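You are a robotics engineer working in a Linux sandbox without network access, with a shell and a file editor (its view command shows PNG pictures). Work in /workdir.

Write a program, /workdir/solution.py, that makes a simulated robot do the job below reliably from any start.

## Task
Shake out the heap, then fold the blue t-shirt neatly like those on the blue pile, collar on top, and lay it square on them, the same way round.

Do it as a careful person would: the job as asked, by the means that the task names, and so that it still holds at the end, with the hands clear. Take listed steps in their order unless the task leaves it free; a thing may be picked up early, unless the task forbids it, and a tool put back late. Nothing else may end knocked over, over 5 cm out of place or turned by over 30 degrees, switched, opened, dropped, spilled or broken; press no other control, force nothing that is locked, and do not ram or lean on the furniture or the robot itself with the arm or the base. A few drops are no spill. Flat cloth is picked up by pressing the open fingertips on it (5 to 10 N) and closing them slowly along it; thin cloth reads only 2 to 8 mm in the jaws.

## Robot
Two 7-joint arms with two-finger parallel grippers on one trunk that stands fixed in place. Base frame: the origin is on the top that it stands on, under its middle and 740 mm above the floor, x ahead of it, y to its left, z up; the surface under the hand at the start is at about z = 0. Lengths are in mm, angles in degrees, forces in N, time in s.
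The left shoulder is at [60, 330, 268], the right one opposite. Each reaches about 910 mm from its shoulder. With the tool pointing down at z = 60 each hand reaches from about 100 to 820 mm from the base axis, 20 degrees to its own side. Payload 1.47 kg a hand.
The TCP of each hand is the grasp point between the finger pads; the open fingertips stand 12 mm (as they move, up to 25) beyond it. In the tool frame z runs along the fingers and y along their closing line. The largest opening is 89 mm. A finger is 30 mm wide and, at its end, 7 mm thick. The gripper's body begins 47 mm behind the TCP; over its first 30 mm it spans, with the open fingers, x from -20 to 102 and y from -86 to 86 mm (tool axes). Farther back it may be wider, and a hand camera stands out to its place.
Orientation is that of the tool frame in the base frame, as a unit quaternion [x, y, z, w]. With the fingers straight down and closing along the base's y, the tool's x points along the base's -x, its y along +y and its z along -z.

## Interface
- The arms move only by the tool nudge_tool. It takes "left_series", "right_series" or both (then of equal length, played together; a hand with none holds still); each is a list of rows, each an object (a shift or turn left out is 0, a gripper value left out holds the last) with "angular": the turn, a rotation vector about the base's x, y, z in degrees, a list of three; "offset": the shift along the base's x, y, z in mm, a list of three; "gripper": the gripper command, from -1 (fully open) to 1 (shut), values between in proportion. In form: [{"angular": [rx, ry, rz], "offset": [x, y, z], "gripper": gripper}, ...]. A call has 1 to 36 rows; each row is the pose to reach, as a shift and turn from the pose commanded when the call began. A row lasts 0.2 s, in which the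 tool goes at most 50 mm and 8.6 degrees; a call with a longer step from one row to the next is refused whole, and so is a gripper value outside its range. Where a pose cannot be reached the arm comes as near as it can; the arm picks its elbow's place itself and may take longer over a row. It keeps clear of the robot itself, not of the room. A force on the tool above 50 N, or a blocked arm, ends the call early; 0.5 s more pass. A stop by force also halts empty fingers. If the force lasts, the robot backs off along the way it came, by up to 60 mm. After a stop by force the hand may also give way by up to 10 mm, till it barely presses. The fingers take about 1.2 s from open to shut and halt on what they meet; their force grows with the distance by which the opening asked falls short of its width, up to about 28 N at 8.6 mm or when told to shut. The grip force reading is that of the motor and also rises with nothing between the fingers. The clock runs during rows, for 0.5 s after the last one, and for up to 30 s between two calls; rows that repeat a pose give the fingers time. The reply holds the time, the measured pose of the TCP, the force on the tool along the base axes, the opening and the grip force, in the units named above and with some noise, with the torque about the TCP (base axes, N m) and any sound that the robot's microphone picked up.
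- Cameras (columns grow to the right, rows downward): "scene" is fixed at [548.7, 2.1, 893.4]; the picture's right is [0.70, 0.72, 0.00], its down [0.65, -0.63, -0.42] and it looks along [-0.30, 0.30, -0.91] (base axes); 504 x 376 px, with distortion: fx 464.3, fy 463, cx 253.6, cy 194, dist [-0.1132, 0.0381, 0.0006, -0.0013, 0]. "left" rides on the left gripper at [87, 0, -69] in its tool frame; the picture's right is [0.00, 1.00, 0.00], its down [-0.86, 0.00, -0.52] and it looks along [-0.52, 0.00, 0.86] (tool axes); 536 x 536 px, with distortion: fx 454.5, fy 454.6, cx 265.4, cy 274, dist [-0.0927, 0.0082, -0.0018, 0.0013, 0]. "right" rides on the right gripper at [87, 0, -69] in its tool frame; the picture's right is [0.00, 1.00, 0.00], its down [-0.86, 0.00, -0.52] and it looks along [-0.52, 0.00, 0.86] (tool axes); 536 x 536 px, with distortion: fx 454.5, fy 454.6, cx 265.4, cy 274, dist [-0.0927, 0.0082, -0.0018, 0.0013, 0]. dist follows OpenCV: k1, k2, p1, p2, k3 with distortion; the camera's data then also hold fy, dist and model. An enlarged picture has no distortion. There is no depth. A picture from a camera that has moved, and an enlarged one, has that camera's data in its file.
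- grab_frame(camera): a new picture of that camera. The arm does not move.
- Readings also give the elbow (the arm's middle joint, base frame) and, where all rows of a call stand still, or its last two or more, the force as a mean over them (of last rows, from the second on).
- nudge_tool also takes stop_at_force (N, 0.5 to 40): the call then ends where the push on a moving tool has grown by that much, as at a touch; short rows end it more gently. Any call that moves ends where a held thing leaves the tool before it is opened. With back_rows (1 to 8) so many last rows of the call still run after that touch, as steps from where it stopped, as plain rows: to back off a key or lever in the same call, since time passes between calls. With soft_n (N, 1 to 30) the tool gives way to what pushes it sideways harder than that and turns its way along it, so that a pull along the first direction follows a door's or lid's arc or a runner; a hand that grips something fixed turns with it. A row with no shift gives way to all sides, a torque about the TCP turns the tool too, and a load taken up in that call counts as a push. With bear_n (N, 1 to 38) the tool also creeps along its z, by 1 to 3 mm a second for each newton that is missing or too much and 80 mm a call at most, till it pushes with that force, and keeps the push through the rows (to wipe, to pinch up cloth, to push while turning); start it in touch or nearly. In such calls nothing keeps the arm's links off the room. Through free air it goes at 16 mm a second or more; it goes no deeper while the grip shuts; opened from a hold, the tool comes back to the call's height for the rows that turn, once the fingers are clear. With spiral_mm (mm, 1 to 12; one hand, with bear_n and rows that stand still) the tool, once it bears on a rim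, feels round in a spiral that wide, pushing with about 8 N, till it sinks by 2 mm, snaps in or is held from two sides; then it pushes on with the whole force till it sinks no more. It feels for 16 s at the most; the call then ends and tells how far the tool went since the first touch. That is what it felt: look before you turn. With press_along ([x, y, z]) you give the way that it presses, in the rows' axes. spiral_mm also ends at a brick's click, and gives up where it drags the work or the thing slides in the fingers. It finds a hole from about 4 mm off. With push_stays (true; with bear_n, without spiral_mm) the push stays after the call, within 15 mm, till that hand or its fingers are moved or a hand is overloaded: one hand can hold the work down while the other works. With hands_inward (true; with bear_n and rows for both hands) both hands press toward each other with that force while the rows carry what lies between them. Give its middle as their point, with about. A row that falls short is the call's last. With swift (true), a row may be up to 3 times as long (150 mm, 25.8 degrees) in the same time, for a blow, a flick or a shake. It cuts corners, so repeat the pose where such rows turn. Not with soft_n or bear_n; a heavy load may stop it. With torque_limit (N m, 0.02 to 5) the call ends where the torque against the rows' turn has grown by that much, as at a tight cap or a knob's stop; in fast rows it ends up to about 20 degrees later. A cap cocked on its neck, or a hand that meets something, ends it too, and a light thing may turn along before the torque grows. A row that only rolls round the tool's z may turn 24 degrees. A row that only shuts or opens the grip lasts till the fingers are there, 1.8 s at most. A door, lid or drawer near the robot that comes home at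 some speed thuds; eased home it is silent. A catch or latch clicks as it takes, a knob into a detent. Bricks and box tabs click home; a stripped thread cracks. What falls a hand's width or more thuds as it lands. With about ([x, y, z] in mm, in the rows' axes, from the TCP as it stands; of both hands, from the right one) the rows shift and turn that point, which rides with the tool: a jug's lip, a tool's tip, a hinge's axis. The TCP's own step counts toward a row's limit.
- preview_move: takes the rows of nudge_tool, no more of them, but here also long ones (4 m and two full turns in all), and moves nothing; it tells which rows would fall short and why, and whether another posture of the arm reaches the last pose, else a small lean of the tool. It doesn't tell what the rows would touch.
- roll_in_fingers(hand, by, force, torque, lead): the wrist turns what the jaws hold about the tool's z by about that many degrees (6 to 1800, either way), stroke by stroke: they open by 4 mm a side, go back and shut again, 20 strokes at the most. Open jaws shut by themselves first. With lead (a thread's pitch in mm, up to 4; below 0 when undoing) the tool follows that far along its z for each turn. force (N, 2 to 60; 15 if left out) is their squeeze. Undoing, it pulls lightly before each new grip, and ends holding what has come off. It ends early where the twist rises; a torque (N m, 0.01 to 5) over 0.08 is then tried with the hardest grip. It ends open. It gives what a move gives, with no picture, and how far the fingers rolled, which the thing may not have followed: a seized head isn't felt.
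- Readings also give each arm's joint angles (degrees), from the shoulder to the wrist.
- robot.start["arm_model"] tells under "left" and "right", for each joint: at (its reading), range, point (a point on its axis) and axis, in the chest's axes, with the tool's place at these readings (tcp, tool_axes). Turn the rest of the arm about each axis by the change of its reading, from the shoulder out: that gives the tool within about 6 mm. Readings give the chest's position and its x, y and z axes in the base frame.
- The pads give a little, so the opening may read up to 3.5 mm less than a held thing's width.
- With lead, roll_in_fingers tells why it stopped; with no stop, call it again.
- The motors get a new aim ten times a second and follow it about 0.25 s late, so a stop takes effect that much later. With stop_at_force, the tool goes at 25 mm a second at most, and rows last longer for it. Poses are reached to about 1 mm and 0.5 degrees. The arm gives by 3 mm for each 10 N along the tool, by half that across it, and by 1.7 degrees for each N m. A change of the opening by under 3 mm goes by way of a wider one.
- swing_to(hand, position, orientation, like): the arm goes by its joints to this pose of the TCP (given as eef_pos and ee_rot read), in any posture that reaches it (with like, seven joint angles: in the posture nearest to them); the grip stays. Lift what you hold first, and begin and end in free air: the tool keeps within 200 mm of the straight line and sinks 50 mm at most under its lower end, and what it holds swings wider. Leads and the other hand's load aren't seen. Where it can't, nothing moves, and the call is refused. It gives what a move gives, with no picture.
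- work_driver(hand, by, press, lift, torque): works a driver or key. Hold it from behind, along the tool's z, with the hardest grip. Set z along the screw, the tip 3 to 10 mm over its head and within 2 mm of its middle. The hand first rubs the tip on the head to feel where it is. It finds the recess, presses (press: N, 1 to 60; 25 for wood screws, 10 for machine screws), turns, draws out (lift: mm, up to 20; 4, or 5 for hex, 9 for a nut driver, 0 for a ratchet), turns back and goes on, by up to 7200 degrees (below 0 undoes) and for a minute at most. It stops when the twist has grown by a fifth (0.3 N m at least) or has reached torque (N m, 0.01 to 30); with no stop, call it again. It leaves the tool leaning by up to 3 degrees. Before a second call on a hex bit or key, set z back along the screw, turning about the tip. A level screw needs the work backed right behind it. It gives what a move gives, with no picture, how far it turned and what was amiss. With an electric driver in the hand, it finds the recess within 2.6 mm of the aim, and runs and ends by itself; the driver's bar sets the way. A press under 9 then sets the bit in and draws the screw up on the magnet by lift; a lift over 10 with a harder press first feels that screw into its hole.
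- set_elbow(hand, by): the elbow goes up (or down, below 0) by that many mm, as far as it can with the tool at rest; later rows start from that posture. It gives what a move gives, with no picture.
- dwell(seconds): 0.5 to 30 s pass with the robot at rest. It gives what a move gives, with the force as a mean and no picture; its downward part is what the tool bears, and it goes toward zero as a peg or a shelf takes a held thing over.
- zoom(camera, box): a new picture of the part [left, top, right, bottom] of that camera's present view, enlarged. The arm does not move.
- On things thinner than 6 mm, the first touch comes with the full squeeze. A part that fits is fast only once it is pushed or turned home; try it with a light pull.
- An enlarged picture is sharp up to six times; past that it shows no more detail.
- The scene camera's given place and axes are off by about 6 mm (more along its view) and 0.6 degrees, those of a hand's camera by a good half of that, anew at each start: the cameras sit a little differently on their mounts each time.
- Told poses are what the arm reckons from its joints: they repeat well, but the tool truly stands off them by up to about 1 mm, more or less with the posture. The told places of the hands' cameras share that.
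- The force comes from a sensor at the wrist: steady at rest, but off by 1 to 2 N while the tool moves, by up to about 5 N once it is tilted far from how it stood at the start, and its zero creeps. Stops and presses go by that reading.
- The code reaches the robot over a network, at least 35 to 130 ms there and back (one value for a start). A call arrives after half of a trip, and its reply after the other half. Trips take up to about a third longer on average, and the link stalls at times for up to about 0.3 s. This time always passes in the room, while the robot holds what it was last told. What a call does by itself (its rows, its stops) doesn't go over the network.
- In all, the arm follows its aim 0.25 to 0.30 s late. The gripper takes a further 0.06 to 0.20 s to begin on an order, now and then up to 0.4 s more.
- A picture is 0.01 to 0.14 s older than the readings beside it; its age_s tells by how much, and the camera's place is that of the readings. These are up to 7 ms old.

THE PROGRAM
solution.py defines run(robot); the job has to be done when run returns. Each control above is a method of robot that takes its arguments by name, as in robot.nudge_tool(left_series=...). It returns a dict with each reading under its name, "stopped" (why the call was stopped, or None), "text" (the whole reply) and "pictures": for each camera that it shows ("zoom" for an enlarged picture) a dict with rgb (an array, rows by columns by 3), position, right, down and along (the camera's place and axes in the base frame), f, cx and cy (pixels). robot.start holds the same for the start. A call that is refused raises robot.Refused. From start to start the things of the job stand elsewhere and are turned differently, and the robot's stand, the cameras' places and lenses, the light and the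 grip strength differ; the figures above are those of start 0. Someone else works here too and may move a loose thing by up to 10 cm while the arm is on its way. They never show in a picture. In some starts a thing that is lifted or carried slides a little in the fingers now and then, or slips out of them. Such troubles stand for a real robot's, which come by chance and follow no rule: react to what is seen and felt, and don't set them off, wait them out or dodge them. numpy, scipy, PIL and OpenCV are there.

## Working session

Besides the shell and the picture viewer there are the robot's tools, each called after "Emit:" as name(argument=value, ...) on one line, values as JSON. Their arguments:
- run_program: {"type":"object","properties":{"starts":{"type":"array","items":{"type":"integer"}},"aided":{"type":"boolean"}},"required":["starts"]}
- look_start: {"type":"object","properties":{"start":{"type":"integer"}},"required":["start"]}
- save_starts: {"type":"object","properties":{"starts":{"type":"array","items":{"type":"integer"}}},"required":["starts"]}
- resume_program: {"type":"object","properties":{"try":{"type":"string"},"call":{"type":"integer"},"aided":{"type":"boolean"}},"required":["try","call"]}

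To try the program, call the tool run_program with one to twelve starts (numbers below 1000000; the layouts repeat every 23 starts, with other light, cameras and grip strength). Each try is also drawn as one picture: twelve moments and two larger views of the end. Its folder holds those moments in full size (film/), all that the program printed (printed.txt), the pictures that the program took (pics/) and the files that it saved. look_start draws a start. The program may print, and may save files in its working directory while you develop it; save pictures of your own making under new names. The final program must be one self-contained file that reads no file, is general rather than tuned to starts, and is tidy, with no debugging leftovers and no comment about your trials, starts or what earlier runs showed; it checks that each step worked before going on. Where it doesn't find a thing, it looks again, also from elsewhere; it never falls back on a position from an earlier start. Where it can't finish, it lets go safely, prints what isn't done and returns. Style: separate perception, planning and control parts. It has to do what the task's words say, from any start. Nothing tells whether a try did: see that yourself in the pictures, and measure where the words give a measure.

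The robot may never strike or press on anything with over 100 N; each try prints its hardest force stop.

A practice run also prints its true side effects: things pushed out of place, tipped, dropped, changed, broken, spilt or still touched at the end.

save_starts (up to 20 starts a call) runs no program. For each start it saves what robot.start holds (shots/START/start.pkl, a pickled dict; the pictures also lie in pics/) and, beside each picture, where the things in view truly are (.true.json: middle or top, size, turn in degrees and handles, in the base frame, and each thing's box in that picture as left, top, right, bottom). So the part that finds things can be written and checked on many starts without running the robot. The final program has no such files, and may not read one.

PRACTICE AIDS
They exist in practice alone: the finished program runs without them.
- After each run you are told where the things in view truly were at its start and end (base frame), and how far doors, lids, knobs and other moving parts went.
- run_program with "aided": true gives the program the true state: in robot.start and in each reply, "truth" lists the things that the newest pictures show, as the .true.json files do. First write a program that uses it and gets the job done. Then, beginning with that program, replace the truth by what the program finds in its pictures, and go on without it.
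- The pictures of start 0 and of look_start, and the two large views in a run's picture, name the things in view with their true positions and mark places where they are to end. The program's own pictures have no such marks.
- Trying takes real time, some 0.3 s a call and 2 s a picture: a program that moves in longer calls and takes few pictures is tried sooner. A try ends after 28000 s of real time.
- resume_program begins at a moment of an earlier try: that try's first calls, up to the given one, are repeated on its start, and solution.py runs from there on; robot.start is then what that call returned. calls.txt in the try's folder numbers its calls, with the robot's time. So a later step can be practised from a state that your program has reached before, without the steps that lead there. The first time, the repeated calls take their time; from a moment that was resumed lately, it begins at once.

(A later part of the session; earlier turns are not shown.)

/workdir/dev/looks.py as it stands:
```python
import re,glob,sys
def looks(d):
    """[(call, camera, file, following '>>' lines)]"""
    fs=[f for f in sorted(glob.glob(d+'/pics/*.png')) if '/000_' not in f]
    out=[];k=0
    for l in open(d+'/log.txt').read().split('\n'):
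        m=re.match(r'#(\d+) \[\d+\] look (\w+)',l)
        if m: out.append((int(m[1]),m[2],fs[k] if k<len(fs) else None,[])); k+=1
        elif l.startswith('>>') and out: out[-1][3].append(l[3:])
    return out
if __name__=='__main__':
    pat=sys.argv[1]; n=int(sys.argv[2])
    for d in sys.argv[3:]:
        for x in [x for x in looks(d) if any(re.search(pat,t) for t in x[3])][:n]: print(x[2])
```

```bash
cd /workdir/dev; cat parts/e_control* 
```

```text
# ---------------------------------------------------------------------------------------------------
# Control
# ---------------------------------------------------------------------------------------------------

class Hands:
    """Moves the arms and checks that they did as they were told."""

    HOLDING = 1.0
    FIRM = 2.1

    def __init__(self, robot, planner):
        self.robot, self.planner = robot, planner
        self.reading = robot.start
        self.gaps = {hand: self.opening(hand) for hand in HANDS}

    def opening(self, hand):
        return self.reading[hand + "_finger_gap"]

    def stances(self):
        return {hand: self.planner.arms[hand].stance(np.array(self.reading[hand + "_joint angles"])) for hand in HANDS}

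    def pose(self, hand, near_yaw=0.0):
        axes = Rotation.from_quat(self.reading[hand + "_ee_rot"]).as_matrix()
        return Pose.of(np.array(self.reading[hand + "_eef_pos"]), axes, self.gaps[hand], near_yaw)

    def shot(self, camera, picture=None):
        picture = picture or self.robot.grab_frame(camera=camera)["pictures"][camera]
        links = Spheres.join([MAST] + [stance.links() if hand == camera else stance.body(self.gaps[hand])
                                       for hand, stance in self.stances().items()])
        return Shot(picture, camera in HANDS, Spheres(links.centres, links.radii + 5))

    def _call(self, control, **arguments):
        try:
            self.reading = control(**arguments)
        except self.robot.Refused as refusal:
            raise Setback(f"the robot refused a move: {refusal}") from refusal

    def follow(self, steps, **options):
        """Pass through steps whose poses are keyed by hand. Cloth that slips out does not end the motion."""
        for swift, group in itertools.groupby(steps, lambda step: step.swift):
            group = list(group)
            poses, rows = {hand: self.pose(hand, pose.yaw) for hand, pose in group[0].poses.items()}, []
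            for step in group:
                n = max([step.least_rows] + [int(np.ceil(max(norm(goal.position - poses[hand].position) / step.pace,
                                                             poses[hand].turn_to(goal) / 8.0)))
                                             for hand, goal in step.poses.items()])
                rows += [{hand: poses[hand].toward(goal, (i + 1) / n) for hand, goal in step.poses.items()}
                         for i in range(n)]
                poses = step.poses
            for first in range(0, len(rows), 36):
                self._send(rows[first:first + 36], **options, **({"swift": True} if swift else {}))
                if self.reading["stopped"] and "stop_at_force" in options:
                    return
                if self.reading["stopped"]:
                    raise Setback(self.reading["stopped"])
                for hand, goal in rows[first:first + 36][-1].items():
                    if norm(goal.position - self.pose(hand).position) > 14:
                        raise Setback(f"the {hand} hand fell short of its goal")

    def _send(self, rows, **options):
        series = {}
        for hand in rows[0]:
            start = self.pose(hand, rows[0][hand].yaw)
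            series[hand + "_series"] = [{
                "offset": (row[hand].position - start.position).tolist(),
                "angular": np.degrees(turn_vector(row[hand].axes @ start.axes.T)).tolist(),
                "gripper": float(np.clip(1 - 2 * row[hand].gap / OPEN, -1, 1))} for row in rows]
        self._call(self.robot.nudge_tool, **series, **options)
        self.gaps.update({hand: pose.gap for hand, pose in rows[-1].items()})

    def set_gaps(self, gaps):
        poses = {hand: self.pose(hand).moved(gap=gap) for hand, gap in gaps.items() if abs(gap - self.gaps[hand]) > 3}
        if poses:
            self.follow([Step(poses)])

    def rise(self):
        low = {hand: self.pose(hand) for hand in HANDS if self.pose(hand).position[2] < HOVER - 20}
        if low:
            self.follow([Step({hand: pose.moved(z=HOVER - pose.position[2]) for hand, pose in low.items()})])

    def swing(self, hand, goal):
        """Go to a stance by the joints, in pieces short enough for the tool to keep near a straight line."""
        arm, start = self.planner.arms[hand], self.stances()[hand]
        middle = arm.stance((start.joints + goal.joints) / 2)
        for stance in [middle] * int(norm(middle.tcp - (start.tcp + goal.tcp) / 2) > 130) + [goal]:
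            try:
                self.reading = self.robot.swing_to(hand=hand, position=stance.tcp.tolist(), like=stance.joints.tolist(),
                                                   orientation=Rotation.from_matrix(stance.axes).as_quat().tolist())
            except self.robot.Refused:
                print("refused", hand, self.stances()[hand].joints.round(), stance.joints.round(), self.stances()[other(hand)].joints.round())  # dbg
                self.glide(hand, stance)
            if self.reading["stopped"] or norm(self.pose(hand).position - stance.tcp) > 14:
                raise Setback(f"the {hand} arm did not finish its swing")

    def glide(self, hand, goal):
        """Lead the tool, in rows, along the way that a swing to a stance would take."""
        arm, start, poses = self.planner.arms[hand], self.stances()[hand], [self.pose(hand)]
        for joints in np.linspace(start.joints, goal.joints, 3 + int(np.abs(goal.joints - start.joints).max() / 30))[1:]:
            stance = arm.stance(joints)
            poses.append(Pose.of(stance.tcp, stance.axes, self.gaps[hand], poses[-1].yaw))
        self.follow([Step({hand: pose}) for pose in poses[1:]])

    def travel(self, goals):
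        """Bring the arms to stances; a hand without one stays."""
        self.rise()
        stances = self.stances()
        goals = {hand: goals[hand] if hand in goals and np.abs(goals[hand].joints - now.joints).max() > 1 else now
                 for hand, now in stances.items()}
        for hand, goal in self.planner.route(stances, goals):
            self.swing(hand, goal)

    def pinch(self, hands):
        """Press the open fingertips on the cloth and shut them slowly along it."""
        series = {}
        for hand in hands:
            grips = np.linspace(1 - 2 * self.gaps[hand] / OPEN, 1, 6)[[0, 0, 1, 2, 3, 4, 5, 5, 5]]
            series[hand + "_series"] = [{"gripper": float(grip), "angular": [0, 0, 0.3 * (i % 2)]}
                                        for i, grip in enumerate(grips)]
            self.gaps[hand] = 0.0
        self._call(self.robot.nudge_tool, bear_n=6, **series)

    def take(self, down, inward):
        """Go down to poses keyed by hand and pinch. A hand with a poor hold tries again deeper; tells by how much."""
        deeper = dict.fromkeys(down, 0.0)
        for attempt in range(3):
            if attempt:
                self.follow([Step({hand: self.pose(hand, pose.yaw).moved(z=4, gap=pose.gap) for hand, pose in down.items()},
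                                  least_rows=2),
                             Step({hand: pose.moved(z=25) for hand, pose in down.items()})])
                down = {hand: pose.moved(7 * direction(inward[hand])) for hand, pose in down.items()}
                deeper.update({hand: 7.0 * attempt for hand in down})
            self.follow([Step(down)])
            self.pinch(down)
            print("pinch", {hand: self.opening(hand) for hand in down})  # dbg
            down = {hand: pose for hand, pose in down.items() if self.opening(hand) < self.FIRM}
            if not down:
                break
        if any(self.opening(hand) < self.HOLDING for hand in down):
            raise Setback("the fingers got no hold of the cloth")
        return list(deeper.values())

    def release(self, hands, gap, wipe=(0.0, 0.0)):
        steps = release_steps(Step(tuple(self.pose(hand) for hand in hands)), gap, wipe)
        self.follow([replace(step, poses=dict(zip(hands, step.poses))) for step in steps])

    def check_hold(self, hands):
        if any(self.opening(hand) < self.HOLDING for hand in hands):
            raise Setback("the cloth slipped out of the fingers")
```

```bash
cd /workdir/dev; cat parts/f_job*
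```

```text
# ---------------------------------------------------------------------------------------------------
# The job
# ---------------------------------------------------------------------------------------------------

class Job:
    """Each stage looks at the shirt, does one thing to it and names the stage that comes next."""

    ROUNDS = 40

    def __init__(self, robot):
        self.robot = robot
        self.planner = ArmPlanner(robot.start)
        self.hands = Hands(robot, self.planner)
        self.ground = Ground()
        self.pile = self.region = self.patch = self.frame = self.workplaces = None
        self.shakes = self.flings = 0
        self.open_sides = ()

    def run(self):
        stage = self.survey
        for _ in range(self.ROUNDS):
            try:
                stage = stage()
            except Setback as setback:
                print(f"Setback: {setback}")
                self.let_go()
            if stage is None:
                return True
        return False

    # Looking

    def view(self, region, height=0.0, cell=2.0, **options):
        hand, goals = self.planner.viewpoint(region, self.hands.stances(), **options)
        self.hands.travel(goals)
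        self.hands.set_gaps({hand: OPEN})
        shot, half = self.hands.shot(hand), np.ptp(region, axis=0).max() / 2 + 110
        self.ground.add(shot)
        return hand, TopView(shot, (region.min(0) + region.max(0)) / 2, half, height, cell)

    def look_round(self):
        """Pictures all round, for which only the wrists turn."""
        shots = [self.hands.shot(camera) for camera in ("scene",) + HANDS]
        for hand in HANDS:
            arm, joints = self.planner.arms[hand], self.hands.stances()[hand].joints
            rolls = sorted(wrap(joints[6] + np.array([120.0, 240.0])).clip(-165, 165), key=lambda r: abs(r - joints[6]))
            for roll in rolls:
                self.hands.swing(hand, arm.stance(np.r_[joints[:6], roll]))
                shots.append(self.hands.shot(hand))
        for shot in shots:
            self.ground.add(shot)
        return shots

    def cloth_in(self, view, with_pile=False):
        allowed = self.planner.table.inside(view.xy) > -20
        if self.pile is not None and not with_pile:
            on_top = view.xy + (view.camera[:2] - view.xy) * (self.pile.height - view.height) / (view.camera[2] - view.height)
            allowed &= (self.pile.distance(view.xy) > 18) & (self.pile.distance(on_top) > 18)
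        return view.patches(allowed)

    def survey(self):
        shots = self.look_round()
        self.planner.table = find_table(shots)
        print("table", [(round(heading(n)), round(o)) for n, o in self.planner.table.edges], len(self.planner.table.walls))  # dbg
        patches = [p for shot in shots for p in self.cloth_in(TopView(shot, (400, 100), 650, 30.0, 2.5))]
        piles = [box for box in map(folded_shirt, patches) if box is not None]
        if not piles:
            piles = [Box(Frame(p.emblem.mean(0) - [110, 0], 0), 220, 220, 30.0)
                     for p in sorted(patches, key=lambda p: -len(p.emblem))[:1] if len(p.emblem) > 100]
        if not piles:
            self.look_elsewhere()
            raise Setback("the pile is not in sight")
        self.pile = piles[0]
        self.measure_pile(with_height=True)
        self.region = self.search(shots)
        return self.spread

    def look_elsewhere(self):
        stances = self.hands.stances()
        for hand in HANDS:
            places = self.planner.resting_places(hand, stances[hand])
            self.hands.travel({hand: places[min(len(places) - 1, 6)]} if places else {})

    def search(self, shots):
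        """The region of the largest piece of cloth, other than the pile, that the shots show."""
        patches = [p for shot in shots for p in self.cloth_in(TopView(shot, (400, 100), 650, 10.0, 4.0))]
        if not patches:
            self.look_elsewhere()
            raise Setback("the shirt is not in sight")
        return surroundings(max(patches, key=lambda p: p.area * (1.0 if p.whole else 0.5)).outline, 35)

    def measure_pile(self, with_height=False):
        for margin in (45, 130):
            hand, view = self.view(densify(self.pile.corners(margin), 50), self.pile.height, 1.5)
            found = [p for p in self.cloth_in(view, with_pile=True) if p.whole and folded_shirt(p)]
            if found:
                break
        else:
            raise Setback("the pile is not where it was")
        patch = min(found, key=lambda p: norm(p.centre - self.pile.centre))
        if with_height:
            patch = self.at_true_height(hand, patch)
        self.pile, self.workplaces = folded_shirt(patch), None
        print("pile", self.pile.centre.round(), round(self.pile.frame.angle, 1), round(self.pile.length), round(self.pile.width), round(self.pile.height))  # dbg

    def at_true_height(self, hand, patch):
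        """The pile's patch redrawn at its own height, which a second view from beside the first gives."""
        def redrawn(shot, height):
            found = self.cloth_in(TopView(shot, patch.centre, 220, height, 1.5), with_pile=True)
            found = [p for p in found if 0.8 < len(p.emblem) / len(patch.emblem) < 1.25]
            if not found:
                raise Setback("the pile could not be measured")
            return min(found, key=lambda p: norm(p.centre - patch.centre))

        self.hands.follow([Step({hand: self.planner.beside(hand, self.hands.stances(), self.hands.pose(hand))})])
        height = emblem_height(patch, redrawn(self.hands.shot(hand), patch.view.height))
        return redrawn(patch.view.shot, height)

    def shirt(self):
        """The shirt as it lies now."""
        for attempt in range(4):
            if self.patch is not None:
                break
            if self.region is None:
                self.region = self.search(self.look_round())
            patches = self.cloth_in(self.view(self.region, 4.0)[1])
            if not patches:
                self.region = None
            elif patches[0].whole or attempt == 3:
                self.patch, self.region = patches[0], surroundings(patches[0].outline, 35)
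            else:
                self.region = surroundings(patches[0].outline, 60)
        if self.patch is None:
            raise Setback("the shirt is not in sight")
        return self.patch

    def room(self):
        return Room(self.planner, self.pile, self.ground.things(self.planner.table))

    def places(self):
        """The workplaces for shaking and for folding, on ground that has been seen to be clear."""
        for _ in range(3 if self.workplaces is None else 0):
            finder = WorkplaceFinder(self.room())
            self.workplaces = {"shake": finder.for_shaking(), "fold": finder.for_folding()}
            regions = [surroundings(places[0].outline, 30) for places in self.workplaces.values()]
            print("places", len(self.ground.things(self.planner.table)), [(p.frame.origin.round().tolist(), p.frame.angle, round(p.margin)) for ps in self.workplaces.values() for p in ps], [round(self.ground.share_unseen(r), 2) for r in regions])  # dbg
            unseen = max(regions, key=self.ground.share_unseen)
            if self.ground.share_unseen(unseen) < 0.12:
                break
            self.view(unseen)
        return self.workplaces

    # Handling

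    def best_of(self, options):
        """Of (grips, steps, hands, extra) options, the first that can be done with ease, else the easiest."""
        best = None
        for grips, steps, choices, extra in options:
            plan = self.planner.plan(approach_steps(grips) + steps, self.hands.stances(), choices)
            print("  plan", plan.hands, plan.turns, round(max(plan.margin, -999)))  # dbg
            if plan.margin > -8 and (best is None or plan.margin > best[1].margin):
                best = grips, plan, extra
            if plan.margin > 5:
                break
        return best

    def set_out(self, plan, gaps):
        """Bring the plan's hands to their first stances, and an idle one out of their way."""
        goals = dict(zip(plan.hands, plan.stances))
        for idle in set(HANDS) - set(plan.hands):
            goals[idle] = self.planner.out_of_the_way(idle, self.hands.stances()[idle], plan.swept.gap_to)
        self.hands.set_gaps(dict(zip(plan.hands, gaps)))
        self.hands.travel(goals)

    def grasp(self, grips, plan):
        """Bring the hands over the grips, see that the cloth is still there, and pinch it."""
        patch, self.patch = self.patch, None
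        self.set_out(plan, [grip.gap for grip in grips])
        for hand, grip in zip(plan.hands, grips):
            if differs(patch, TopView(self.hands.shot(hand), grip.xy, 70, patch.view.height), grip.xy):
                self.region = surroundings(patch.outline, 100)
                raise Setback("the cloth has been moved")
        return self.hands.take(plan.assign(approach_steps(grips))[1].poses,
                               {hand: grip.inward for hand, grip in zip(plan.hands, grips)})

    def let_go(self):
        """Lower what the hands hold, open them and lift them clear."""
        self.patch = None
        shut = [hand for hand in HANDS if self.hands.gaps[hand] < 10]
        poses = {hand: self.hands.pose(hand) for hand in shut if self.hands.opening(hand) > Hands.HOLDING}
        try:
            if poses:
                floor = {hand: 45 + self.pile.height * (self.pile.distance(p.position[:2]) < 40) for hand, p in poses.items()}
                self.region = None
                self.hands.follow([Step({hand: p.moved(z=min(0.0, floor[hand] - p.position[2])) for hand, p in poses.items()})])
        except Setback as setback:
            print(f"Setback: {setback}")
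        try:
            self.hands.set_gaps({hand: PINCH_GAP for hand in shut})
            self.hands.rise()
        except Setback as setback:
            print(f"Setback: {setback}")

    # Spreading

    def spread(self):
        self.places()
        patch = self.shirt()
        hem = find_hem(patch) if self.shakes else None
        print("spread: area", round(patch.area / 1000), "hem", hem and round(hem[1]), "print", patch.shows_print())  # dbg
        if hem is None:
            self.shake_out(patch)
        elif not patch.shows_print() and self.lies_flat(patch, hem[0]):
            self.open_sides = (1, -1)
            return self.fold_side
        else:
            self.fling(patch, *hem)
        return self.spread

    def lies_flat(self, patch, hem):
        length = -hem.local(patch.outline)[:, 0].min()
        self.frame, misfit = fit_shirt(patch, Frame(hem.at(-length, 0), hem.angle))
        sleeves = [sleeve_share(patch, self.frame, side) for side in (1, -1)]
        print("  flat? length", round(length), "misfit", round(misfit, 1), "sleeves", np.round(sleeves, 2), self.frame)  # dbg
        return misfit < 4.5 and length > SHIRT_LENGTH - 45

    def shake_out(self, patch):
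        """Take the cloth by its two ends, draw it taut, shake it and lay it down."""
        axis = np.linalg.eigh(np.cov(patch.points.T))[1][:, 1]
        ends = [Grip(patch.extreme(sign * axis, 12), heading(-sign * axis)) for sign in (1, -1)]
        slack = 60.0 if patch.area < 45000 else 0.0

        def options():
            for place in self.places()["shake"]:
                for grips in (ends, ends[::-1]):
                    carry = Carry(grips, place)
                    lift = [carry.step(carry.middle, 125, 0.0)]
                    carry.half = min(carry.half + slack, SLEEVE_GRIP)
                    lift += carry.through([HANG])
                    carry.half = SLEEVE_GRIP
                    yield grips, lift + carry.through([HANG, HANG_SHAKEN] + LAY), [HANDS], place

        found = self.best_of(options())
        if found is None:
            return self.drag(ends)
        grips, plan, place = found
        self.grasp(grips, plan)
        carry = Carry(grips, place)
        lift = [carry.step(carry.middle, 125, 0.0)]
        carry.half = min(carry.half + slack, SLEEVE_GRIP)
        self.hands.follow(plan.assign(lift + carry.through([HANG])))
        self.hands.check_hold(HANDS)
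        carry.half = SLEEVE_GRIP + 20
        self.hands.follow(plan.assign(carry.through([HANG], pace=20.0)), stop_at_force=3)
        carry.half = min(SLEEVE_GRIP + 5, norm(self.hands.pose("left").position - self.hands.pose("right").position) / 2)
        self.hands.follow(plan.assign(carry.shake() + carry.through(LAY)))
        self.hands.release(HANDS, 30.0)
        self.shakes += 1
        self.region = place.frame.world(densify(np.array([(90, -190), (460, -300), (460, 300), (90, 190)]), 50))

    def drag(self, ends):
        """Draw the end of the cloth that is nearer to the workplace toward it."""
        middle = self.places()["shake"][0].frame.at(230, 0)
        centre = self.patch.centre

        def options():
            for grip in sorted(ends, key=lambda g: norm(g.xy - middle)):
                way = unit(middle - centre) * np.clip(norm(middle - centre) - 60, 80, 220)
                steps = [Step((grip.pose(z=40),)), Step((grip.pose(grip.xy + way, 30),)), Step((grip.pose(grip.xy + way, 12),))]
                yield [grip], steps, None, (steps, way)

        found = self.best_of(options())
        if found is None:
            raise Setback("the cloth is out of reach")
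        grips, plan, (steps, way) = found
        outline = self.patch.outline
        self.grasp(grips, plan)
        self.hands.follow(plan.assign(steps))
        self.hands.release(plan.hands, 30.0)
        self.region = surroundings(np.vstack([outline, outline + way]), 35)

    def fling(self, patch, hem, width):
        """Take the hem by its corners, shake the shirt and throw it out on its front."""
        corners = {}
        for side in (1, -1):
            t = side * (width / 2 - 18)
            corners[side] = Grip(hem.at(edge_along(patch, hem.at(-60, t), hem.angle) - 60 - 8, t), hem.angle + 180)
        flip = -1 if patch.shows_print() else 1

        def options():
            for place in self.places()["fold"]:
                grips = [corners[flip * place.left_side], corners[-flip * place.left_side]]
                carry = Carry(grips, place)
                lift = [carry.step(carry.middle, 60, 0.0)]
                carry.half = min(carry.half + 4, HEM_GRIP)
                lift += [carry.step(place.frame.at(RAISE[0], 0), 225, 0.5)] + carry.through([RAISE])
                yield grips, lift + carry.through(FLING), [HANDS], (place, lift, carry)

        found = self.best_of(options())
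        if found is None:
            return self.shake_out(patch)
        grips, plan, (place, lift, carry) = found
        self.grasp(grips, plan)
        self.hands.follow(plan.assign(lift))
        self.hands.check_hold(HANDS)
        self.hands.follow(plan.assign(carry.through(FLING, pace=140.0, swift=True)))
        self.hands.release(HANDS, 30.0)
        self.flings += 1
        self.region = surroundings(place.frame.world(OUTLINE), 35)

    # Folding

    def fold(self, folds):
        found = self.best_of((fold.grips, fold.steps() + release_steps(fold.steps()[-1], 22.0, fold.wipe), None, fold)
                             for fold in folds)
        if found is None:
            raise Setback("the edge to be folded is out of reach")
        grips, plan, fold = found
        self.hands.follow(plan.assign(fold.steps(self.grasp(grips, plan))))
        self.hands.release(plan.hands, 22.0, fold.wipe)

    def fold_side(self):
        patch = self.shirt()
        self.frame, misfit = fit_shirt(patch, self.frame, self.open_sides)
        print("side: misfit", round(misfit, 1), self.frame)  # dbg
        if misfit > 8 or patch.shows_print():
            return self.spread
        self.fold([side_fold(patch, self.frame, self.open_sides[0], self.pile.width)])
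        self.open_sides = self.open_sides[1:]
        return self.fold_side if self.open_sides else self.fold_half

    def fold_half(self):
        patch = self.shirt()
        strip = fit_box(patch, self.frame.angle)
        frame = strip.frame
        print("half: strip", round(strip.length), round(strip.width), "out", round(strip.distance(patch.outline).max()), [(s, round(edge_along(patch, frame.at(s, 0), frame.angle + 90)), round(edge_along(patch, frame.at(s, 0), frame.angle - 90))) for s in (60, 130, 200, 300, 400)])  # dbg
        self.fold(half_folds(patch, strip))
        self.frame = Frame(frame.at(strip.length + 10, 0), frame.angle + 180)
        self.region = densify(Box(self.frame, self.pile.length, strip.width).corners(50), 50)
        return self.transfer

    def smooth(self, frame, floor, s=88.0):
        """Set the shut fingertips lightly on a folded shirt's chest and spread them."""
        rehearsal = smoothing_poses(frame, s, HOVER - 20, [50.0]) + smoothing_poses(frame, s, floor, [50.0, OPEN])
        plan = self.planner.plan(rehearsal, self.hands.stances())
        if plan.margin < 0:
            return
        hand, self.patch = plan.hands[0], None
        self.set_out(plan, [50.0])
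        self.hands.follow(plan.assign(smoothing_poses(frame, s, floor + 42, [50.0])))
        touch = plan.assign([replace(rehearsal[1], pace=10.0)])
        self.hands.follow(touch, stop_at_force=2)
        z = floor + self.hands.pose(hand).position[2] - touch[0].poses[hand].position[2]
        print("  contact", round(z - floor))  # dbg
        self.hands.follow(plan.assign(smoothing_poses(frame, s, z, [56, 62, 68, 74, 80, 80, 80])))
        self.hands.rise()

    # Stacking

    def transfer(self):
        self.measure_pile()
        patch = self.shirt()
        bundle = fit_box(patch, self.frame.angle)
        print("transfer: bundle", round(bundle.length), round(bundle.width), "out", round(bundle.distance(patch.outline).max()), "emblem", len(patch.emblem) and bundle.frame.local(patch.emblem.mean(0)).round(), len(patch.emblem) * 4)  # dbg
        if not self.tow(bundle):
            return self.transfer
        self.inspect()  # dbg
        self.smooth(self.pile.frame, self.pile.height + 6)
        return self.inspect

    def tow(self, bundle):
        """Draw the folded shirt onto the pile (True), or half the way if that takes more than one grip."""
        tow = Tow(bundle, self.pile)
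        tracks = tow.tracks(self.room())

        def best(ways):
            return self.best_of(([tow.grip], steps + release_steps(steps[-1], 35.0), None, steps) for steps in ways)

        whole = best(map(tow.steps_onto_pile, tracks))
        found = whole or best(tow.steps_along(track[:len(track) // 2]) for track in tracks if len(track) > 8)
        if found is None:
            raise Setback("the pile is out of reach")
        grips, plan, steps = found
        self.grasp(grips, plan)
        self.hands.follow(plan.assign(steps[:-1]))
        self.hands.check_hold(plan.hands)
        self.hands.follow(plan.assign(steps[-1:]), stop_at_force=2.5)
        self.hands.release(plan.hands, 35.0)
        end = steps[-1].poses[0]
        self.frame = Frame(Frame(end.position[:2], end.yaw - 90).at(FOLD_GRIP - bundle.length, 0), end.yaw - 90)
        self.region = densify(replace(bundle, frame=self.frame).corners(50), 50)
        return whole is not None

    def inspect(self):
        view = self.view(densify(self.pile.corners(45), 50), self.pile.height + 18, 1.5)[1]
        patch = self.cloth_in(view, with_pile=True)[0]
        box = fit_box(patch, self.pile.frame.angle)
        local = self.pile.frame.local(patch.outline)
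        print("inspect: box", round(box.length), round(box.width), round(box.frame.angle - self.pile.frame.angle, 1), "s", local[:, 0].min().round(), (local[:, 0].max() - self.pile.length).round(), "t", (local[:, 1].min() + self.pile.width / 2).round(), (local[:, 1].max() - self.pile.width / 2).round(), "emblem", len(patch.emblem) and self.pile.frame.local(patch.emblem.mean(0)).round(), round(len(patch.emblem) * 2.25))  # dbg
        return None


def run(robot):
    if not Job(robot).run():
        print("Not done: the shirt does not lie neatly folded on the pile.")
```

```bash
cd /workdir/dev; cat devrun.py mock2.py towtest.py rep.py last.py
```

```text
import os,time,builtins,traceback,shutil,numpy as np
shutil.copy('/workdir/dev/main.py','main_used.py')
import main
T0=time.time()
def log(*a):
    with open('log.txt','a') as f: builtins.print(*a,file=f)
main.print=lambda *a:log('>>',*a)
def runno(): return int(os.getcwd().split('/')[-1].split('_')[0])
def startno(): return int(os.getcwd().split('start')[-1].split('_')[0])
class Proxy:
    def __init__(s,r): s.r=r; s.start=r.start; s.Refused=r.Refused; s.n=0; s.seen=None; s.tr(r.start)
    def tr(s,l):
        for t in l.get('truth',[]) or []:
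            if t['name']=='blue t-shirt':
                k={k:v for k,v in t.items() if k not in('name','box')}
                if k!=s.seen: log('   T',k); s.seen=k
            elif t['name']=='folded blue t-shirt' and t['centre'][2]>25:
                k=(t['centre'],t['yaw'])
                if k!=getattr(s,'pile',None) if 'pile' in s.__dict__ else True: log('   P',k); s.pile=k
    def __getattr__(s,name):
        f=getattr(s.r,name)
        def call(**kw):
            s.n+=1
            try: l=f(**kw)
            except s.r.Refused as e: log(f'#{s.n} {name} REFUSED {e}'); raise
            if name=='grab_frame': log(f'#{s.n} [{time.time()-T0:.0f}] look',kw['camera']); s.tr(l); return l
            extra=[x[:200] for x in l['text'].split('\n') if not any(x.startswith(k) for k in('hardest','stops so','left_','right_','time','chest','left joints','right joints'))]
            rows=len(kw.get('left_series') or kw.get('right_series') or [])
            st=' '.join(f"{h[0]}{[int(x) for x in l[h+'_eef_pos']]} g{l[h+'_finger_gap']} F{np.linalg.norm(l[h+'_wrist_force']):.0f}" for h in('left','right'))
            j=''
            if name=='swing_to': j=f" {kw['hand'][0]} dq{np.abs(np.array(l[kw['hand']+'_joint angles'])-kw['like']).max():.0f} {[int(x) for x in l[kw['hand']+'_joint angles']]}"
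            if extra: j+=f" J{l['left_joint angles']}{l['right_joint angles']}"
            log(f"#{s.n} [{time.time()-T0:.0f}] t={l['time']} {name[:5]} {rows or ''} {[k for k in kw if k in('swift','bear_n','stop_at_force')] or ''} {st}{j} {extra or ''}")
            return l
        return call
def run(robot):
    try:
        import variant; variant.apply(main,runno(),startno(),log)
        main.run(Proxy(robot))
    except variant.Stop: pass
    except Exception: log(traceback.format_exc()); builtins.print(traceback.format_exc()[-300:])
from mock import *
n=int(sys.argv[1])
st,pl,pile,heap=layout(n); R=Fake(st,pl); R.log=False; J=Job(R); J.planner.table=pl.table; J.pile=replace(pile,height=34); J.shakes=1; J.ground.things=lambda t:np.zeros((0,2)); J.ground.share_unseen=lambda p:0
main.differs=lambda *a:False; J.measure_pile=lambda:None
J.hands.shot=lambda c:Shot(R.pic,False)
J.region=surroundings(np.array([[400.,100]]),250)
import variant; variant.apply(main,0,int(sys.argv[2]),print)
from looks import looks
def pic(d,pat): return load([x for x in looks('/workdir/runs/'+d) if any(pat in t for t in x[3])][-1][2])
def do(stage,p):
    R.pic=p; J.patch=None; t=time.time(); n=stage(); print('==',n and n.__name__,round(time.time()-t,1),'t',round(R.t),R.minm)
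do(J.spread,pic('027_start2356','flat')); do(J.fold_side,pic('027_start2356','flat'))
of=J.fold
def f(x):
    of(x); R.pic=pic('027_start2356','transfer:')
J.fold=f
do(J.fold_half,pic('027_start2356','half:'))
J.inspect=lambda:None
do(J.transfer,load('/workdir/runs/028_start2356/pics/119_right.png')); print(J.frame,J.pile.frame)
from layouts import *
ims=[]
for n in map(int,sys.argv[1:]) if sys.argv[1:] else range(23):
    st,pl,pile,heap=layout(n); room=Room(pl,pile,np.zeros((0,2))); W=WorkplaceFinder(room); b=W.for_folding()[0]
    bundle=Box(Frame(b.frame.at(450,0),b.frame.angle+180),222,182); t0=time.time()
    stances={h:pl.arms[h].stance(np.array(st[h+'_joint angles'])) for h in HANDS}
    tow=Tow(bundle,pile); ms=[]
    for steps in tow.options(room):
        plan=pl.plan(approach_steps([tow.grip])+steps,stances); ms.append(round(max(plan.margin,-999)))
        if plan.margin>5: break
    im=np.full((400,400,3),255,np.uint8); P=lambda p:(int(200-(p[1]-80)*0.28),int(200-(p[0]-280)*0.28))
    g=np.stack(np.meshgrid(np.arange(400),np.arange(400)),-1); xy=np.stack([280+(200-g[...,1])/.28,80+(200-g[...,0])/.28],-1)
    im[pl.table.inside(xy)>0]=(200,220,235); im[pl.table.wall_distance(xy)<0]=(120,120,120)
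    poly=lambda q,c,cl=True:cv2.polylines(im,[np.array([P(p) for p in q])],cl,c,1,cv2.LINE_AA)
    poly(pile.corners(),(255,0,0)); poly(bundle.corners(),(0,0,255)); poly([s.poses[0].position for s in steps],(0,100,0),False)
    for h in HANDS: cv2.circle(im,P(pl.arms[h].shoulder),18,(0,0,0),1)
    cv2.putText(im,f'{n}',(3,16),0,.6,(0,0,0),1,cv2.LINE_AA); ims.append(im)
    print(n,b.frame.origin.round(),wrap(b.frame.angle),round(b.margin),plan.hands,ms,round(time.time()-t0,1),'turning',round(np.abs(np.diff([s.poses[0].yaw for s in steps])).sum()))
while len(ims)%6: ims.append(ims[0]*0)
cv2.imwrite('/workdir/view/a.png',cv2.resize(np.vstack([np.hstack(ims[i:i+6]) for i in range(0,len(ims),6)]),None,fx=.7,fy=.7,interpolation=cv2.INTER_AREA))
"""rep.py RUN: short text report + view/a.png with spread, strip, bundle, end for each start"""
import sys,glob,re; sys.path.insert(0,'/workdir/dev')
from looks import looks
import cv2,numpy as np,geo
ds=sorted(glob.glob(f'/workdir/runs/{sys.argv[1]}_start*')); cols=[]; S=int(sys.argv[2]) if len(sys.argv)>2 else 250
pats=sys.argv[3].split(',') if len(sys.argv)>3 else ['flat','half:','transfer:','inspect']
for d in ds:
    T=open(d+'/log.txt').read(); out=[]
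    for l in T.split('\n'):
        if l.startswith('variant'): out.append(l)
        if 'Error' in l or 'REFUSED' in l: out.append(l[:120])
        if not l.startswith('>>'): continue
        l=l[3:].strip()
        if l.startswith('spread'): out.append('S'+l.split()[2])
        elif l.startswith('plan'): m=int(l.split()[-1]); out+=[f'[{m}]'] if -999<m<5 else []
        elif l.startswith('flat?'): out.append('flat '+re.sub(r'\s+',' ',re.search(r'length (.*) Frame',l)[1].replace('misfit ','').replace('sleeves ','')))
        elif l.startswith('half'): w=eval(l[l.index('['):]); out.append('strip '+' '.join(l.split()[2:4])+' '+'/'.join(str(a+b) for s,a,b in w))
        elif l.startswith('transfer'): out.append(re.sub(r'\s+',' ',l[10:]))
        elif l.startswith('pinch'): out+=['p'+'/'.join(re.findall(r'[\d.]+',l))] if min(map(float,re.findall(r'[\d.]+',l)))<2.1 else []
        elif not l.startswith(('table','pile [','places','cuff','grips','side:','folded','contact')): out.append(l[:150])
    P=set(re.findall(r'   P \(\[(\d+)\.0, (-?\d+)',T)); P=np.array(list(P),float)
    tz=re.findall(r"'top_z': ([\d.]+)",T); t=re.findall(r' t=([\d.]+)',T)
    print(d[-4:],f'L{int(d.split("start")[-1])%23}',' | '.join(out),'| top',tz[-1:] ,'t',t[-1:],'PILE MOVED' if len(P) and np.ptp(P,axis=0).max()>6 else '')
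    L=looks(d); r=[]
    for pat in pats:
        k=-2 if pat.endswith('2') else -1; pat=pat.rstrip('2')
        x=[x for x in L if any(pat in t for t in x[3])]
        if len(x)<-k: x=[]
        if not x: r.append(np.zeros((S,S,3),np.uint8)); continue
        im=geo.load(x[k][2])['rgb']
        hsv=cv2.cvtColor(im,cv2.COLOR_RGB2HSV); m=((hsv[...,0]>90)&(hsv[...,0]<115)&(hsv[...,1]>90)).astype(np.uint8)
        n,lab,st,c=cv2.connectedComponentsWithStats(m); i=1+np.argmax(st[1:,4]); cx,cy=st[i,0]+st[i,2]/2,st[i,1]+st[i,3]/2; h=int(max(st[i,2:4])/2+12)
        r.append(cv2.resize(cv2.getRectSubPix(im,(2*h,2*h),(cx,cy)),(S,S),interpolation=cv2.INTER_AREA)[:,:,::-1])
    c=np.vstack(r); cv2.putText(c,d[-4:],(3,14),0,0.5,(0,0,255),1,cv2.LINE_AA); cols.append(c)
while len(cols)%6: cols.append(np.zeros_like(cols[0]))
cv2.imwrite('/workdir/view/a.png',np.vstack([np.hstack(cols[i:i+6]) for i in range(0,len(cols),6)]))
"""last.py run1 run2..: crop of the last looks"""
import sys,glob,cv2,numpy as np
out=[]
n=int(sys.argv[1])
for r in sys.argv[2:]:
  for d in sorted(glob.glob(f'/workdir/runs/{r}_start*')):
    for f in sorted(glob.glob(d+'/pics/*.png'))[-n:]:
        im=cv2.imread(f); hsv=cv2.cvtColor(im,cv2.COLOR_BGR2HSV); m=((hsv[...,0]>90)&(hsv[...,0]<115)&(hsv[...,1]>90)).astype(np.uint8)
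        k,lab,st,c=cv2.connectedComponentsWithStats(m); i=1+np.argmax(st[1:,4]); cx,cy=st[i,0]+st[i,2]/2,st[i,1]+st[i,3]/2; h=int(max(st[i,2:4])/2+14)
        x=cv2.resize(cv2.getRectSubPix(im,(2*h,2*h),(cx,cy)),(400,400),interpolation=cv2.INTER_CUBIC); cv2.putText(x,r+' '+f[-12:-4],(3,14),0,.5,(0,0,255),1,cv2.LINE_AA); out.append(x)
w=min(4,len(out))
while len(out)%w: out.append(out[0]*0)
cv2.imwrite('/workdir/view/a.png',np.vstack([np.hstack(out[i:i+w]) for i in range(0,len(out),w)]))
```

```bash
cd /workdir/dev; sed -i 's/^import variant; variant.apply/main.print=print\nimport variant; variant.apply/' mock2.py; sed -i 's/tow.options(room)/map(tow.steps_onto_pile, tow.tracks(room))/' towtest.py; for v in 0 1 2; do echo "--- $v"; timeout 250 python3 mock2.py 10 $v 2>&1 | tail -12; done
```

```text
--- 0
pinch {'left': 4, 'right': 4}
== fold_side 0.4 t 21 12.41199182998588
half: strip 444 179 out 4 [(60, 89, 91), (130, 90, 89), (200, 89, 88), (300, 88, 89), (400, 86, 89)]
  plan ('left', 'right') (0, 0) 17
pinch {'left': 4, 'right': 4}
== transfer 0.5 t 42 12.41199182998588
transfer: bundle 221 187 out 4 emblem [124.  -5.] 6308
  plan ('left',) (0,) 62
pinch {'left': 4}
  contact 0
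== <lambda> 0.9 t 76 12.41199182998588
Frame(origin=array([435.54588322, 384.18343349]), angle=np.float64(136.0)) Frame(origin=array([433.68869844, 385.97689599]), angle=-224.0)
--- 1
  plan ('left', 'right') (180, 180) 22
pinch {'left': 4, 'right': 4}
folded: 221 187
  plan ('left', 'right') (0, 0) 17
pinch {'left': 4, 'right': 4}
== transfer 1.3 t 59 12.41199182998588
transfer: bundle 221 187 out 5 emblem [124.  -5.] 6336
  plan ('left',) (0,) 63
pinch {'left': 4}
  contact 0
== <lambda> 1.2 t 95 12.41199182998588
Frame(origin=array([435.61162267, 384.11994964]), angle=np.float64(136.0)) Frame(origin=array([433.68869844, 385.97689599]), angle=-224.0)
--- 2
  plan ('left', 'right') (180, 180) 22
pinch {'left': 4, 'right': 4}
folded: 221 187
  plan ('left', 'right') (180, 180) 17
pinch {'left': 4, 'right': 4}
== transfer 1.0 t 59 12.41199182998588
transfer: bundle 221 188 out 4 emblem [124.  -5.] 6296
  plan ('left',) (0,) 62
pinch {'left': 4}
  contact 0
== <lambda> 0.7 t 92 12.41199182998588
Frame(origin=array([435.60034864, 384.13083684]), angle=np.float64(136.0)) Frame(origin=array([433.68869844, 385.97689599]), angle=-224.0)
```

Emit:
run_program(starts=[2392,2393,2394,2396,2398,2399,2400,2401,2402,2403,2407,2409], aided=true)

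```text
start 2392: the program ran to its end; ended at 259 s after 140 calls; force stops 0; side effects: none; picture: runs/035_start2392/film.png
truly, at the start (base frame, mm): blue t-shirt middle [545.0, 201.0, 36.0], its own corners (two of the hem, then the upper outer ends) [[483.0, 250.0, 2.0], [547.0, 214.0, 2.0], [526.0, 99.0, 1.0], [553.0, 300.0, 1.0]], the middle of its top edge [603.0, 140.0, 5.0], 19% lying open; folded blue t-shirt middle [307.0, 450.0, 31.0], turned -130.0 degrees; folded blue t-shirt middle [320.0, 446.0, 10.0], turned -133.0 degrees
truly, at the end (base frame, mm): blue t-shirt middle [521.0, -54.0, 15.0], its own corners (two of the hem, then the upper outer ends) [[597.0, -120.0, 26.0], [595.0, -142.0, 13.0], [554.0, -30.0, 18.0], [520.0, -95.0, 18.0]], the middle of its top edge [578.0, -95.0, 28.0], 25% lying open

start 2393: the program ran to its end; ended at 225 s after 127 calls; force stops 0; side effects: none; picture: runs/035_start2393/film.png
truly, at the start (base frame, mm): blue t-shirt middle [487.0, 148.0, 36.0], its own corners (two of the hem, then the upper outer ends) [[427.0, 199.0, 2.0], [489.0, 161.0, 2.0], [464.0, 47.0, 1.0], [498.0, 247.0, 1.0]], the middle of its top edge [542.0, 86.0, 5.0], 19% lying open; folded blue t-shirt middle [359.0, 472.0, 31.0], turned -127.0 degrees; folded blue t-shirt middle [374.0, 471.0, 10.0], turned -130.0 degrees
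truly, at the end (base frame, mm): blue t-shirt middle [350.0, 493.0, 54.0], its own corners (two of the hem, then the upper outer ends) [[472.0, 508.0, 42.0], [364.0, 401.0, 50.0], [421.0, 481.0, 47.0], [408.0, 430.0, 43.0]], the middle of its top edge [440.0, 415.0, 43.0], 30% lying open; folded blue t-shirt middle [357.0, 473.0, 31.0], turned -127.0 degrees; folded blue t-shirt middle [374.0, 471.0, 10.0], turned -130.0 degrees

start 2394: the program ran to its end; ended at 206 s after 112 calls; force stops 0; side effects: none; picture: runs/035_start2394/film.png
truly, at the start (base frame, mm): blue t-shirt middle [531.0, 228.0, 36.0], its own corners (two of the hem, then the upper outer ends) [[475.0, 283.0, 2.0], [534.0, 240.0, 2.0], [501.0, 129.0, 1.0], [550.0, 325.0, 1.0]], the middle of its top edge [582.0, 161.0, 5.0], 19% lying open; folded blue t-shirt middle [404.0, 491.0, 31.0], turned -135.0 degrees; folded blue t-shirt middle [413.0, 486.0, 10.0], turned -137.0 degrees
truly, at the end (base frame, mm): blue t-shirt middle [404.0, 491.0, 55.0], its own corners (two of the hem, then the upper outer ends) [[475.0, 448.0, 51.0], [463.0, 426.0, 46.0], [454.0, 494.0, 52.0], [409.0, 446.0, 54.0]], the middle of its top edge [488.0, 416.0, 49.0], 26% lying open; folded blue t-shirt middle [404.0, 491.0, 31.0], turned -135.0 degrees; folded blue t-shirt middle [413.0, 486.0, 10.0], turned -137.0 degrees

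start 2396: the program ran to its end; ended at 251 s after 135 calls; force stops 0; side effects: none; picture: runs/035_start2396/film.png
truly, at the start (base frame, mm): blue t-shirt middle [592.0, 284.0, 36.0], its own corners (two of the hem, then the upper outer ends) [[526.0, 328.0, 2.0], [592.0, 297.0, 2.0], [580.0, 181.0, 1.0], [592.0, 384.0, 1.0]], the middle of its top edge [654.0, 229.0, 5.0], 20% lying open; folded blue t-shirt middle [416.0, 526.0, 31.0], turned -128.0 degrees; folded blue t-shirt middle [431.0, 524.0, 10.0], turned -131.0 degrees
truly, at the end (base frame, mm): blue t-shirt middle [395.0, 543.0, 55.0], its own corners (two of the hem, then the upper outer ends) [[495.0, 553.0, 46.0], [450.0, 444.0, 45.0], [438.0, 560.0, 46.0], [411.0, 503.0, 52.0]], the middle of its top edge [496.0, 468.0, 43.0], 28% lying open; folded blue t-shirt middle [416.0, 526.0, 31.0], turned -128.0 degrees; folded blue t-shirt middle [431.0, 524.0, 10.0], turned -131.0 degrees

start 2398: the program ran to its end; ended at 225 s after 120 calls; force stops 0; side effects: none; picture: runs/035_start2398/film.png
truly, at the start (base frame, mm): blue t-shirt middle [457.0, 147.0, 36.0], its own corners (two of the hem, then the upper outer ends) [[404.0, 206.0, 2.0], [461.0, 160.0, 2.0], [421.0, 50.0, 1.0], [482.0, 244.0, 1.0]], the middle of its top edge [503.0, 78.0, 5.0], 19% lying open; folded blue t-shirt middle [359.0, 484.0, 31.0], turned -138.0 degrees; folded blue t-shirt middle [367.0, 478.0, 10.0], turned -140.0 degrees
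truly, at the end (base frame, mm): blue t-shirt middle [330.0, 466.0, 44.0], its own corners (two of the hem, then the upper outer ends) [[384.0, 309.0, 20.0], [400.0, 279.0, 15.0], [333.0, 580.0, 70.0], [285.0, 581.0, 51.0]], the middle of its top edge [253.0, 617.0, -13.0], 38% lying open; folded blue t-shirt middle [359.0, 485.0, 31.0], turned -138.0 degrees; folded blue t-shirt middle [367.0, 478.0, 10.0], turned -140.0 degrees

start 2399: the program ran to its end; ended at 248 s after 126 calls; force stops 0; side effects: none; picture: runs/035_start2399/film.png
truly, at the start (base frame, mm): blue t-shirt middle [483.0, 157.0, 36.0], its own corners (two of the hem, then the upper outer ends) [[411.0, 189.0, 2.0], [481.0, 170.0, 2.0], [489.0, 53.0, 1.0], [466.0, 255.0, 1.0]], the middle of its top edge [554.0, 112.0, 5.0], 19% lying open; folded blue t-shirt middle [325.0, 446.0, 31.0], turned -137.0 degrees; folded blue t-shirt middle [333.0, 439.0, 10.0], turned -139.0 degrees
truly, at the end (base frame, mm): blue t-shirt middle [302.0, 465.0, 54.0], its own corners (two of the hem, then the upper outer ends) [[385.0, 433.0, 45.0], [325.0, 393.0, 45.0], [357.0, 469.0, 50.0], [319.0, 411.0, 53.0]], the middle of its top edge [388.0, 363.0, 43.0], 29% lying open; folded blue t-shirt middle [325.0, 446.0, 31.0], turned -137.0 degrees; folded blue t-shirt middle [333.0, 439.0, 10.0], turned -139.0 degrees

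start 2400: the program ran to its end; ended at 209 s after 113 calls; force stops 0; side effects: none; picture: runs/035_start2400/film.png
truly, at the start (base frame, mm): blue t-shirt middle [472.0, 147.0, 36.0], its own corners (two of the hem, then the upper outer ends) [[415.0, 202.0, 2.0], [475.0, 160.0, 2.0], [444.0, 47.0, 1.0], [489.0, 245.0, 1.0]], the middle of its top edge [524.0, 82.0, 5.0], 20% lying open; folded blue t-shirt middle [289.0, 431.0, 31.0], turned -135.0 degrees; folded blue t-shirt middle [298.0, 426.0, 10.0], turned -137.0 degrees
truly, at the end (base frame, mm): blue t-shirt middle [274.0, 444.0, 55.0], its own corners (two of the hem, then the upper outer ends) [[323.0, 417.0, 47.0], [320.0, 406.0, 48.0], [242.0, 355.0, 46.0], [297.0, 400.0, 54.0]], the middle of its top edge [368.0, 360.0, 43.0], 27% lying open; folded blue t-shirt middle [286.0, 434.0, 31.0], turned -135.0 degrees; folded blue t-shirt middle [298.0, 427.0, 10.0], turned -137.0 degrees

start 2401: the program ran to its end; ended at 256 s after 140 calls; force stops 0; side effects: none; picture: runs/035_start2401/film.png
truly, at the start (base frame, mm): blue t-shirt middle [601.0, 273.0, 36.0], its own corners (two of the hem, then the upper outer ends) [[550.0, 333.0, 2.0], [605.0, 286.0, 2.0], [562.0, 177.0, 1.0], [628.0, 369.0, 1.0]], the middle of its top edge [646.0, 203.0, 5.0], 19% lying open; folded blue t-shirt middle [369.0, 480.0, 31.0], turned -142.0 degrees; folded blue t-shirt middle [373.0, 470.0, 10.0], turned -145.0 degrees
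truly, at the end (base frame, mm): blue t-shirt middle [358.0, 468.0, 43.0], its own corners (two of the hem, then the upper outer ends) [[459.0, 313.0, 26.0], [443.0, 299.0, 25.0], [356.0, 565.0, 68.0], [270.0, 546.0, 62.0]], the middle of its top edge [259.0, 633.0, -1.0], 38% lying open; folded blue t-shirt middle [361.0, 493.0, 31.0], turned -145.0 degrees; folded blue t-shirt middle [371.0, 474.0, 10.0], turned -146.0 degrees

start 2402: the program ran to its end; ended at 237 s after 127 calls; force stops 0; side effects: none; picture: runs/035_start2402/film.png
truly, at the start (base frame, mm): blue t-shirt middle [466.0, 138.0, 36.0], its own corners (two of the hem, then the upper outer ends) [[434.0, 210.0, 2.0], [473.0, 149.0, 2.0], [401.0, 57.0, 1.0], [519.0, 222.0, 1.0]], the middle of its top edge [489.0, 57.0, 5.0], 19% lying open; folded blue t-shirt middle [356.0, 461.0, 31.0], turned -134.0 degrees; folded blue t-shirt middle [366.0, 456.0, 10.0], turned -137.0 degrees
truly, at the end (base frame, mm): blue t-shirt middle [348.0, 463.0, 55.0], its own corners (two of the hem, then the upper outer ends) [[443.0, 443.0, 45.0], [357.0, 378.0, 52.0], [401.0, 466.0, 50.0], [365.0, 404.0, 54.0]], the middle of its top edge [429.0, 368.0, 21.0], 28% lying open; folded blue t-shirt middle [348.0, 469.0, 31.0], turned -135.0 degrees; folded blue t-shirt middle [364.0, 458.0, 10.0], turned -137.0 degrees

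start 2403: the program ran to its end; ended at 232 s after 123 calls; force stops 0; side effects: none; picture: runs/035_start2403/film.png
truly, at the start (base frame, mm): blue t-shirt middle [589.0, 242.0, 36.0], its own corners (two of the hem, then the upper outer ends) [[522.0, 285.0, 2.0], [589.0, 255.0, 2.0], [580.0, 139.0, 1.0], [587.0, 342.0, 1.0]], the middle of its top edge [652.0, 187.0, 5.0], 19% lying open; folded blue t-shirt middle [414.0, 518.0, 31.0], turned -127.0 degrees; folded blue t-shirt middle [430.0, 518.0, 10.0], turned -129.0 degrees
truly, at the end (base frame, mm): blue t-shirt middle [410.0, 540.0, 53.0], its own corners (two of the hem, then the upper outer ends) [[458.0, 524.0, 47.0], [471.0, 507.0, 45.0], [420.0, 398.0, 52.0], [452.0, 506.0, 53.0]], the middle of its top edge [531.0, 514.0, 43.0], 29% lying open; folded blue t-shirt middle [414.0, 518.0, 31.0], turned -126.0 degrees; folded blue t-shirt middle [430.0, 518.0, 10.0], turned -129.0 degrees

start 2407: the program ran to its end; ended at 175 s after 95 calls; force stops 0; side effects: none; picture: runs/035_start2407/film.png
truly, at the start (base frame, mm): blue t-shirt middle [519.0, 161.0, 36.0], its own corners (two of the hem, then the upper outer ends) [[486.0, 233.0, 2.0], [526.0, 172.0, 2.0], [455.0, 79.0, 1.0], [571.0, 246.0, 1.0]], the middle of its top edge [543.0, 81.0, 5.0], 19% lying open; folded blue t-shirt middle [315.0, 431.0, 31.0], turned -139.0 degrees; folded blue t-shirt middle [321.0, 423.0, 10.0], turned -142.0 degrees
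truly, at the end (base frame, mm): blue t-shirt middle [337.0, 95.0, 14.0], its own corners (two of the hem, then the upper outer ends) [[276.0, 150.0, 4.0], [267.0, 151.0, 15.0], [362.0, 140.0, 13.0], [280.0, 110.0, 10.0]], the middle of its top edge [256.0, 179.0, 2.0], 25% lying open

start 2409: the program ran to its end; ended at 223 s after 122 calls; force stops 0; side effects: none; picture: runs/035_start2409/film.png
truly, at the start (base frame, mm): blue t-shirt middle [652.0, 344.0, 36.0], its own corners (two of the hem, then the upper outer ends) [[621.0, 416.0, 2.0], [659.0, 354.0, 2.0], [586.0, 263.0, 1.0], [707.0, 427.0, 1.0]], the middle of its top edge [673.0, 263.0, 5.0], 20% lying open; folded blue t-shirt middle [497.0, 608.0, 31.0], turned -150.0 degrees; folded blue t-shirt middle [504.0, 601.0, 10.0], turned -152.0 degrees
truly, at the end (base frame, mm): blue t-shirt middle [486.0, 618.0, 55.0], its own corners (two of the hem, then the upper outer ends) [[538.0, 550.0, 50.0], [530.0, 547.0, 58.0], [471.0, 574.0, 50.0], [471.0, 564.0, 55.0]], the middle of its top edge [533.0, 520.0, 45.0], 25% lying open; folded blue t-shirt middle [495.0, 612.0, 31.0], turned -150.0 degrees; folded blue t-shirt middle [504.0, 602.0, 10.0], turned -152.0 degrees
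```

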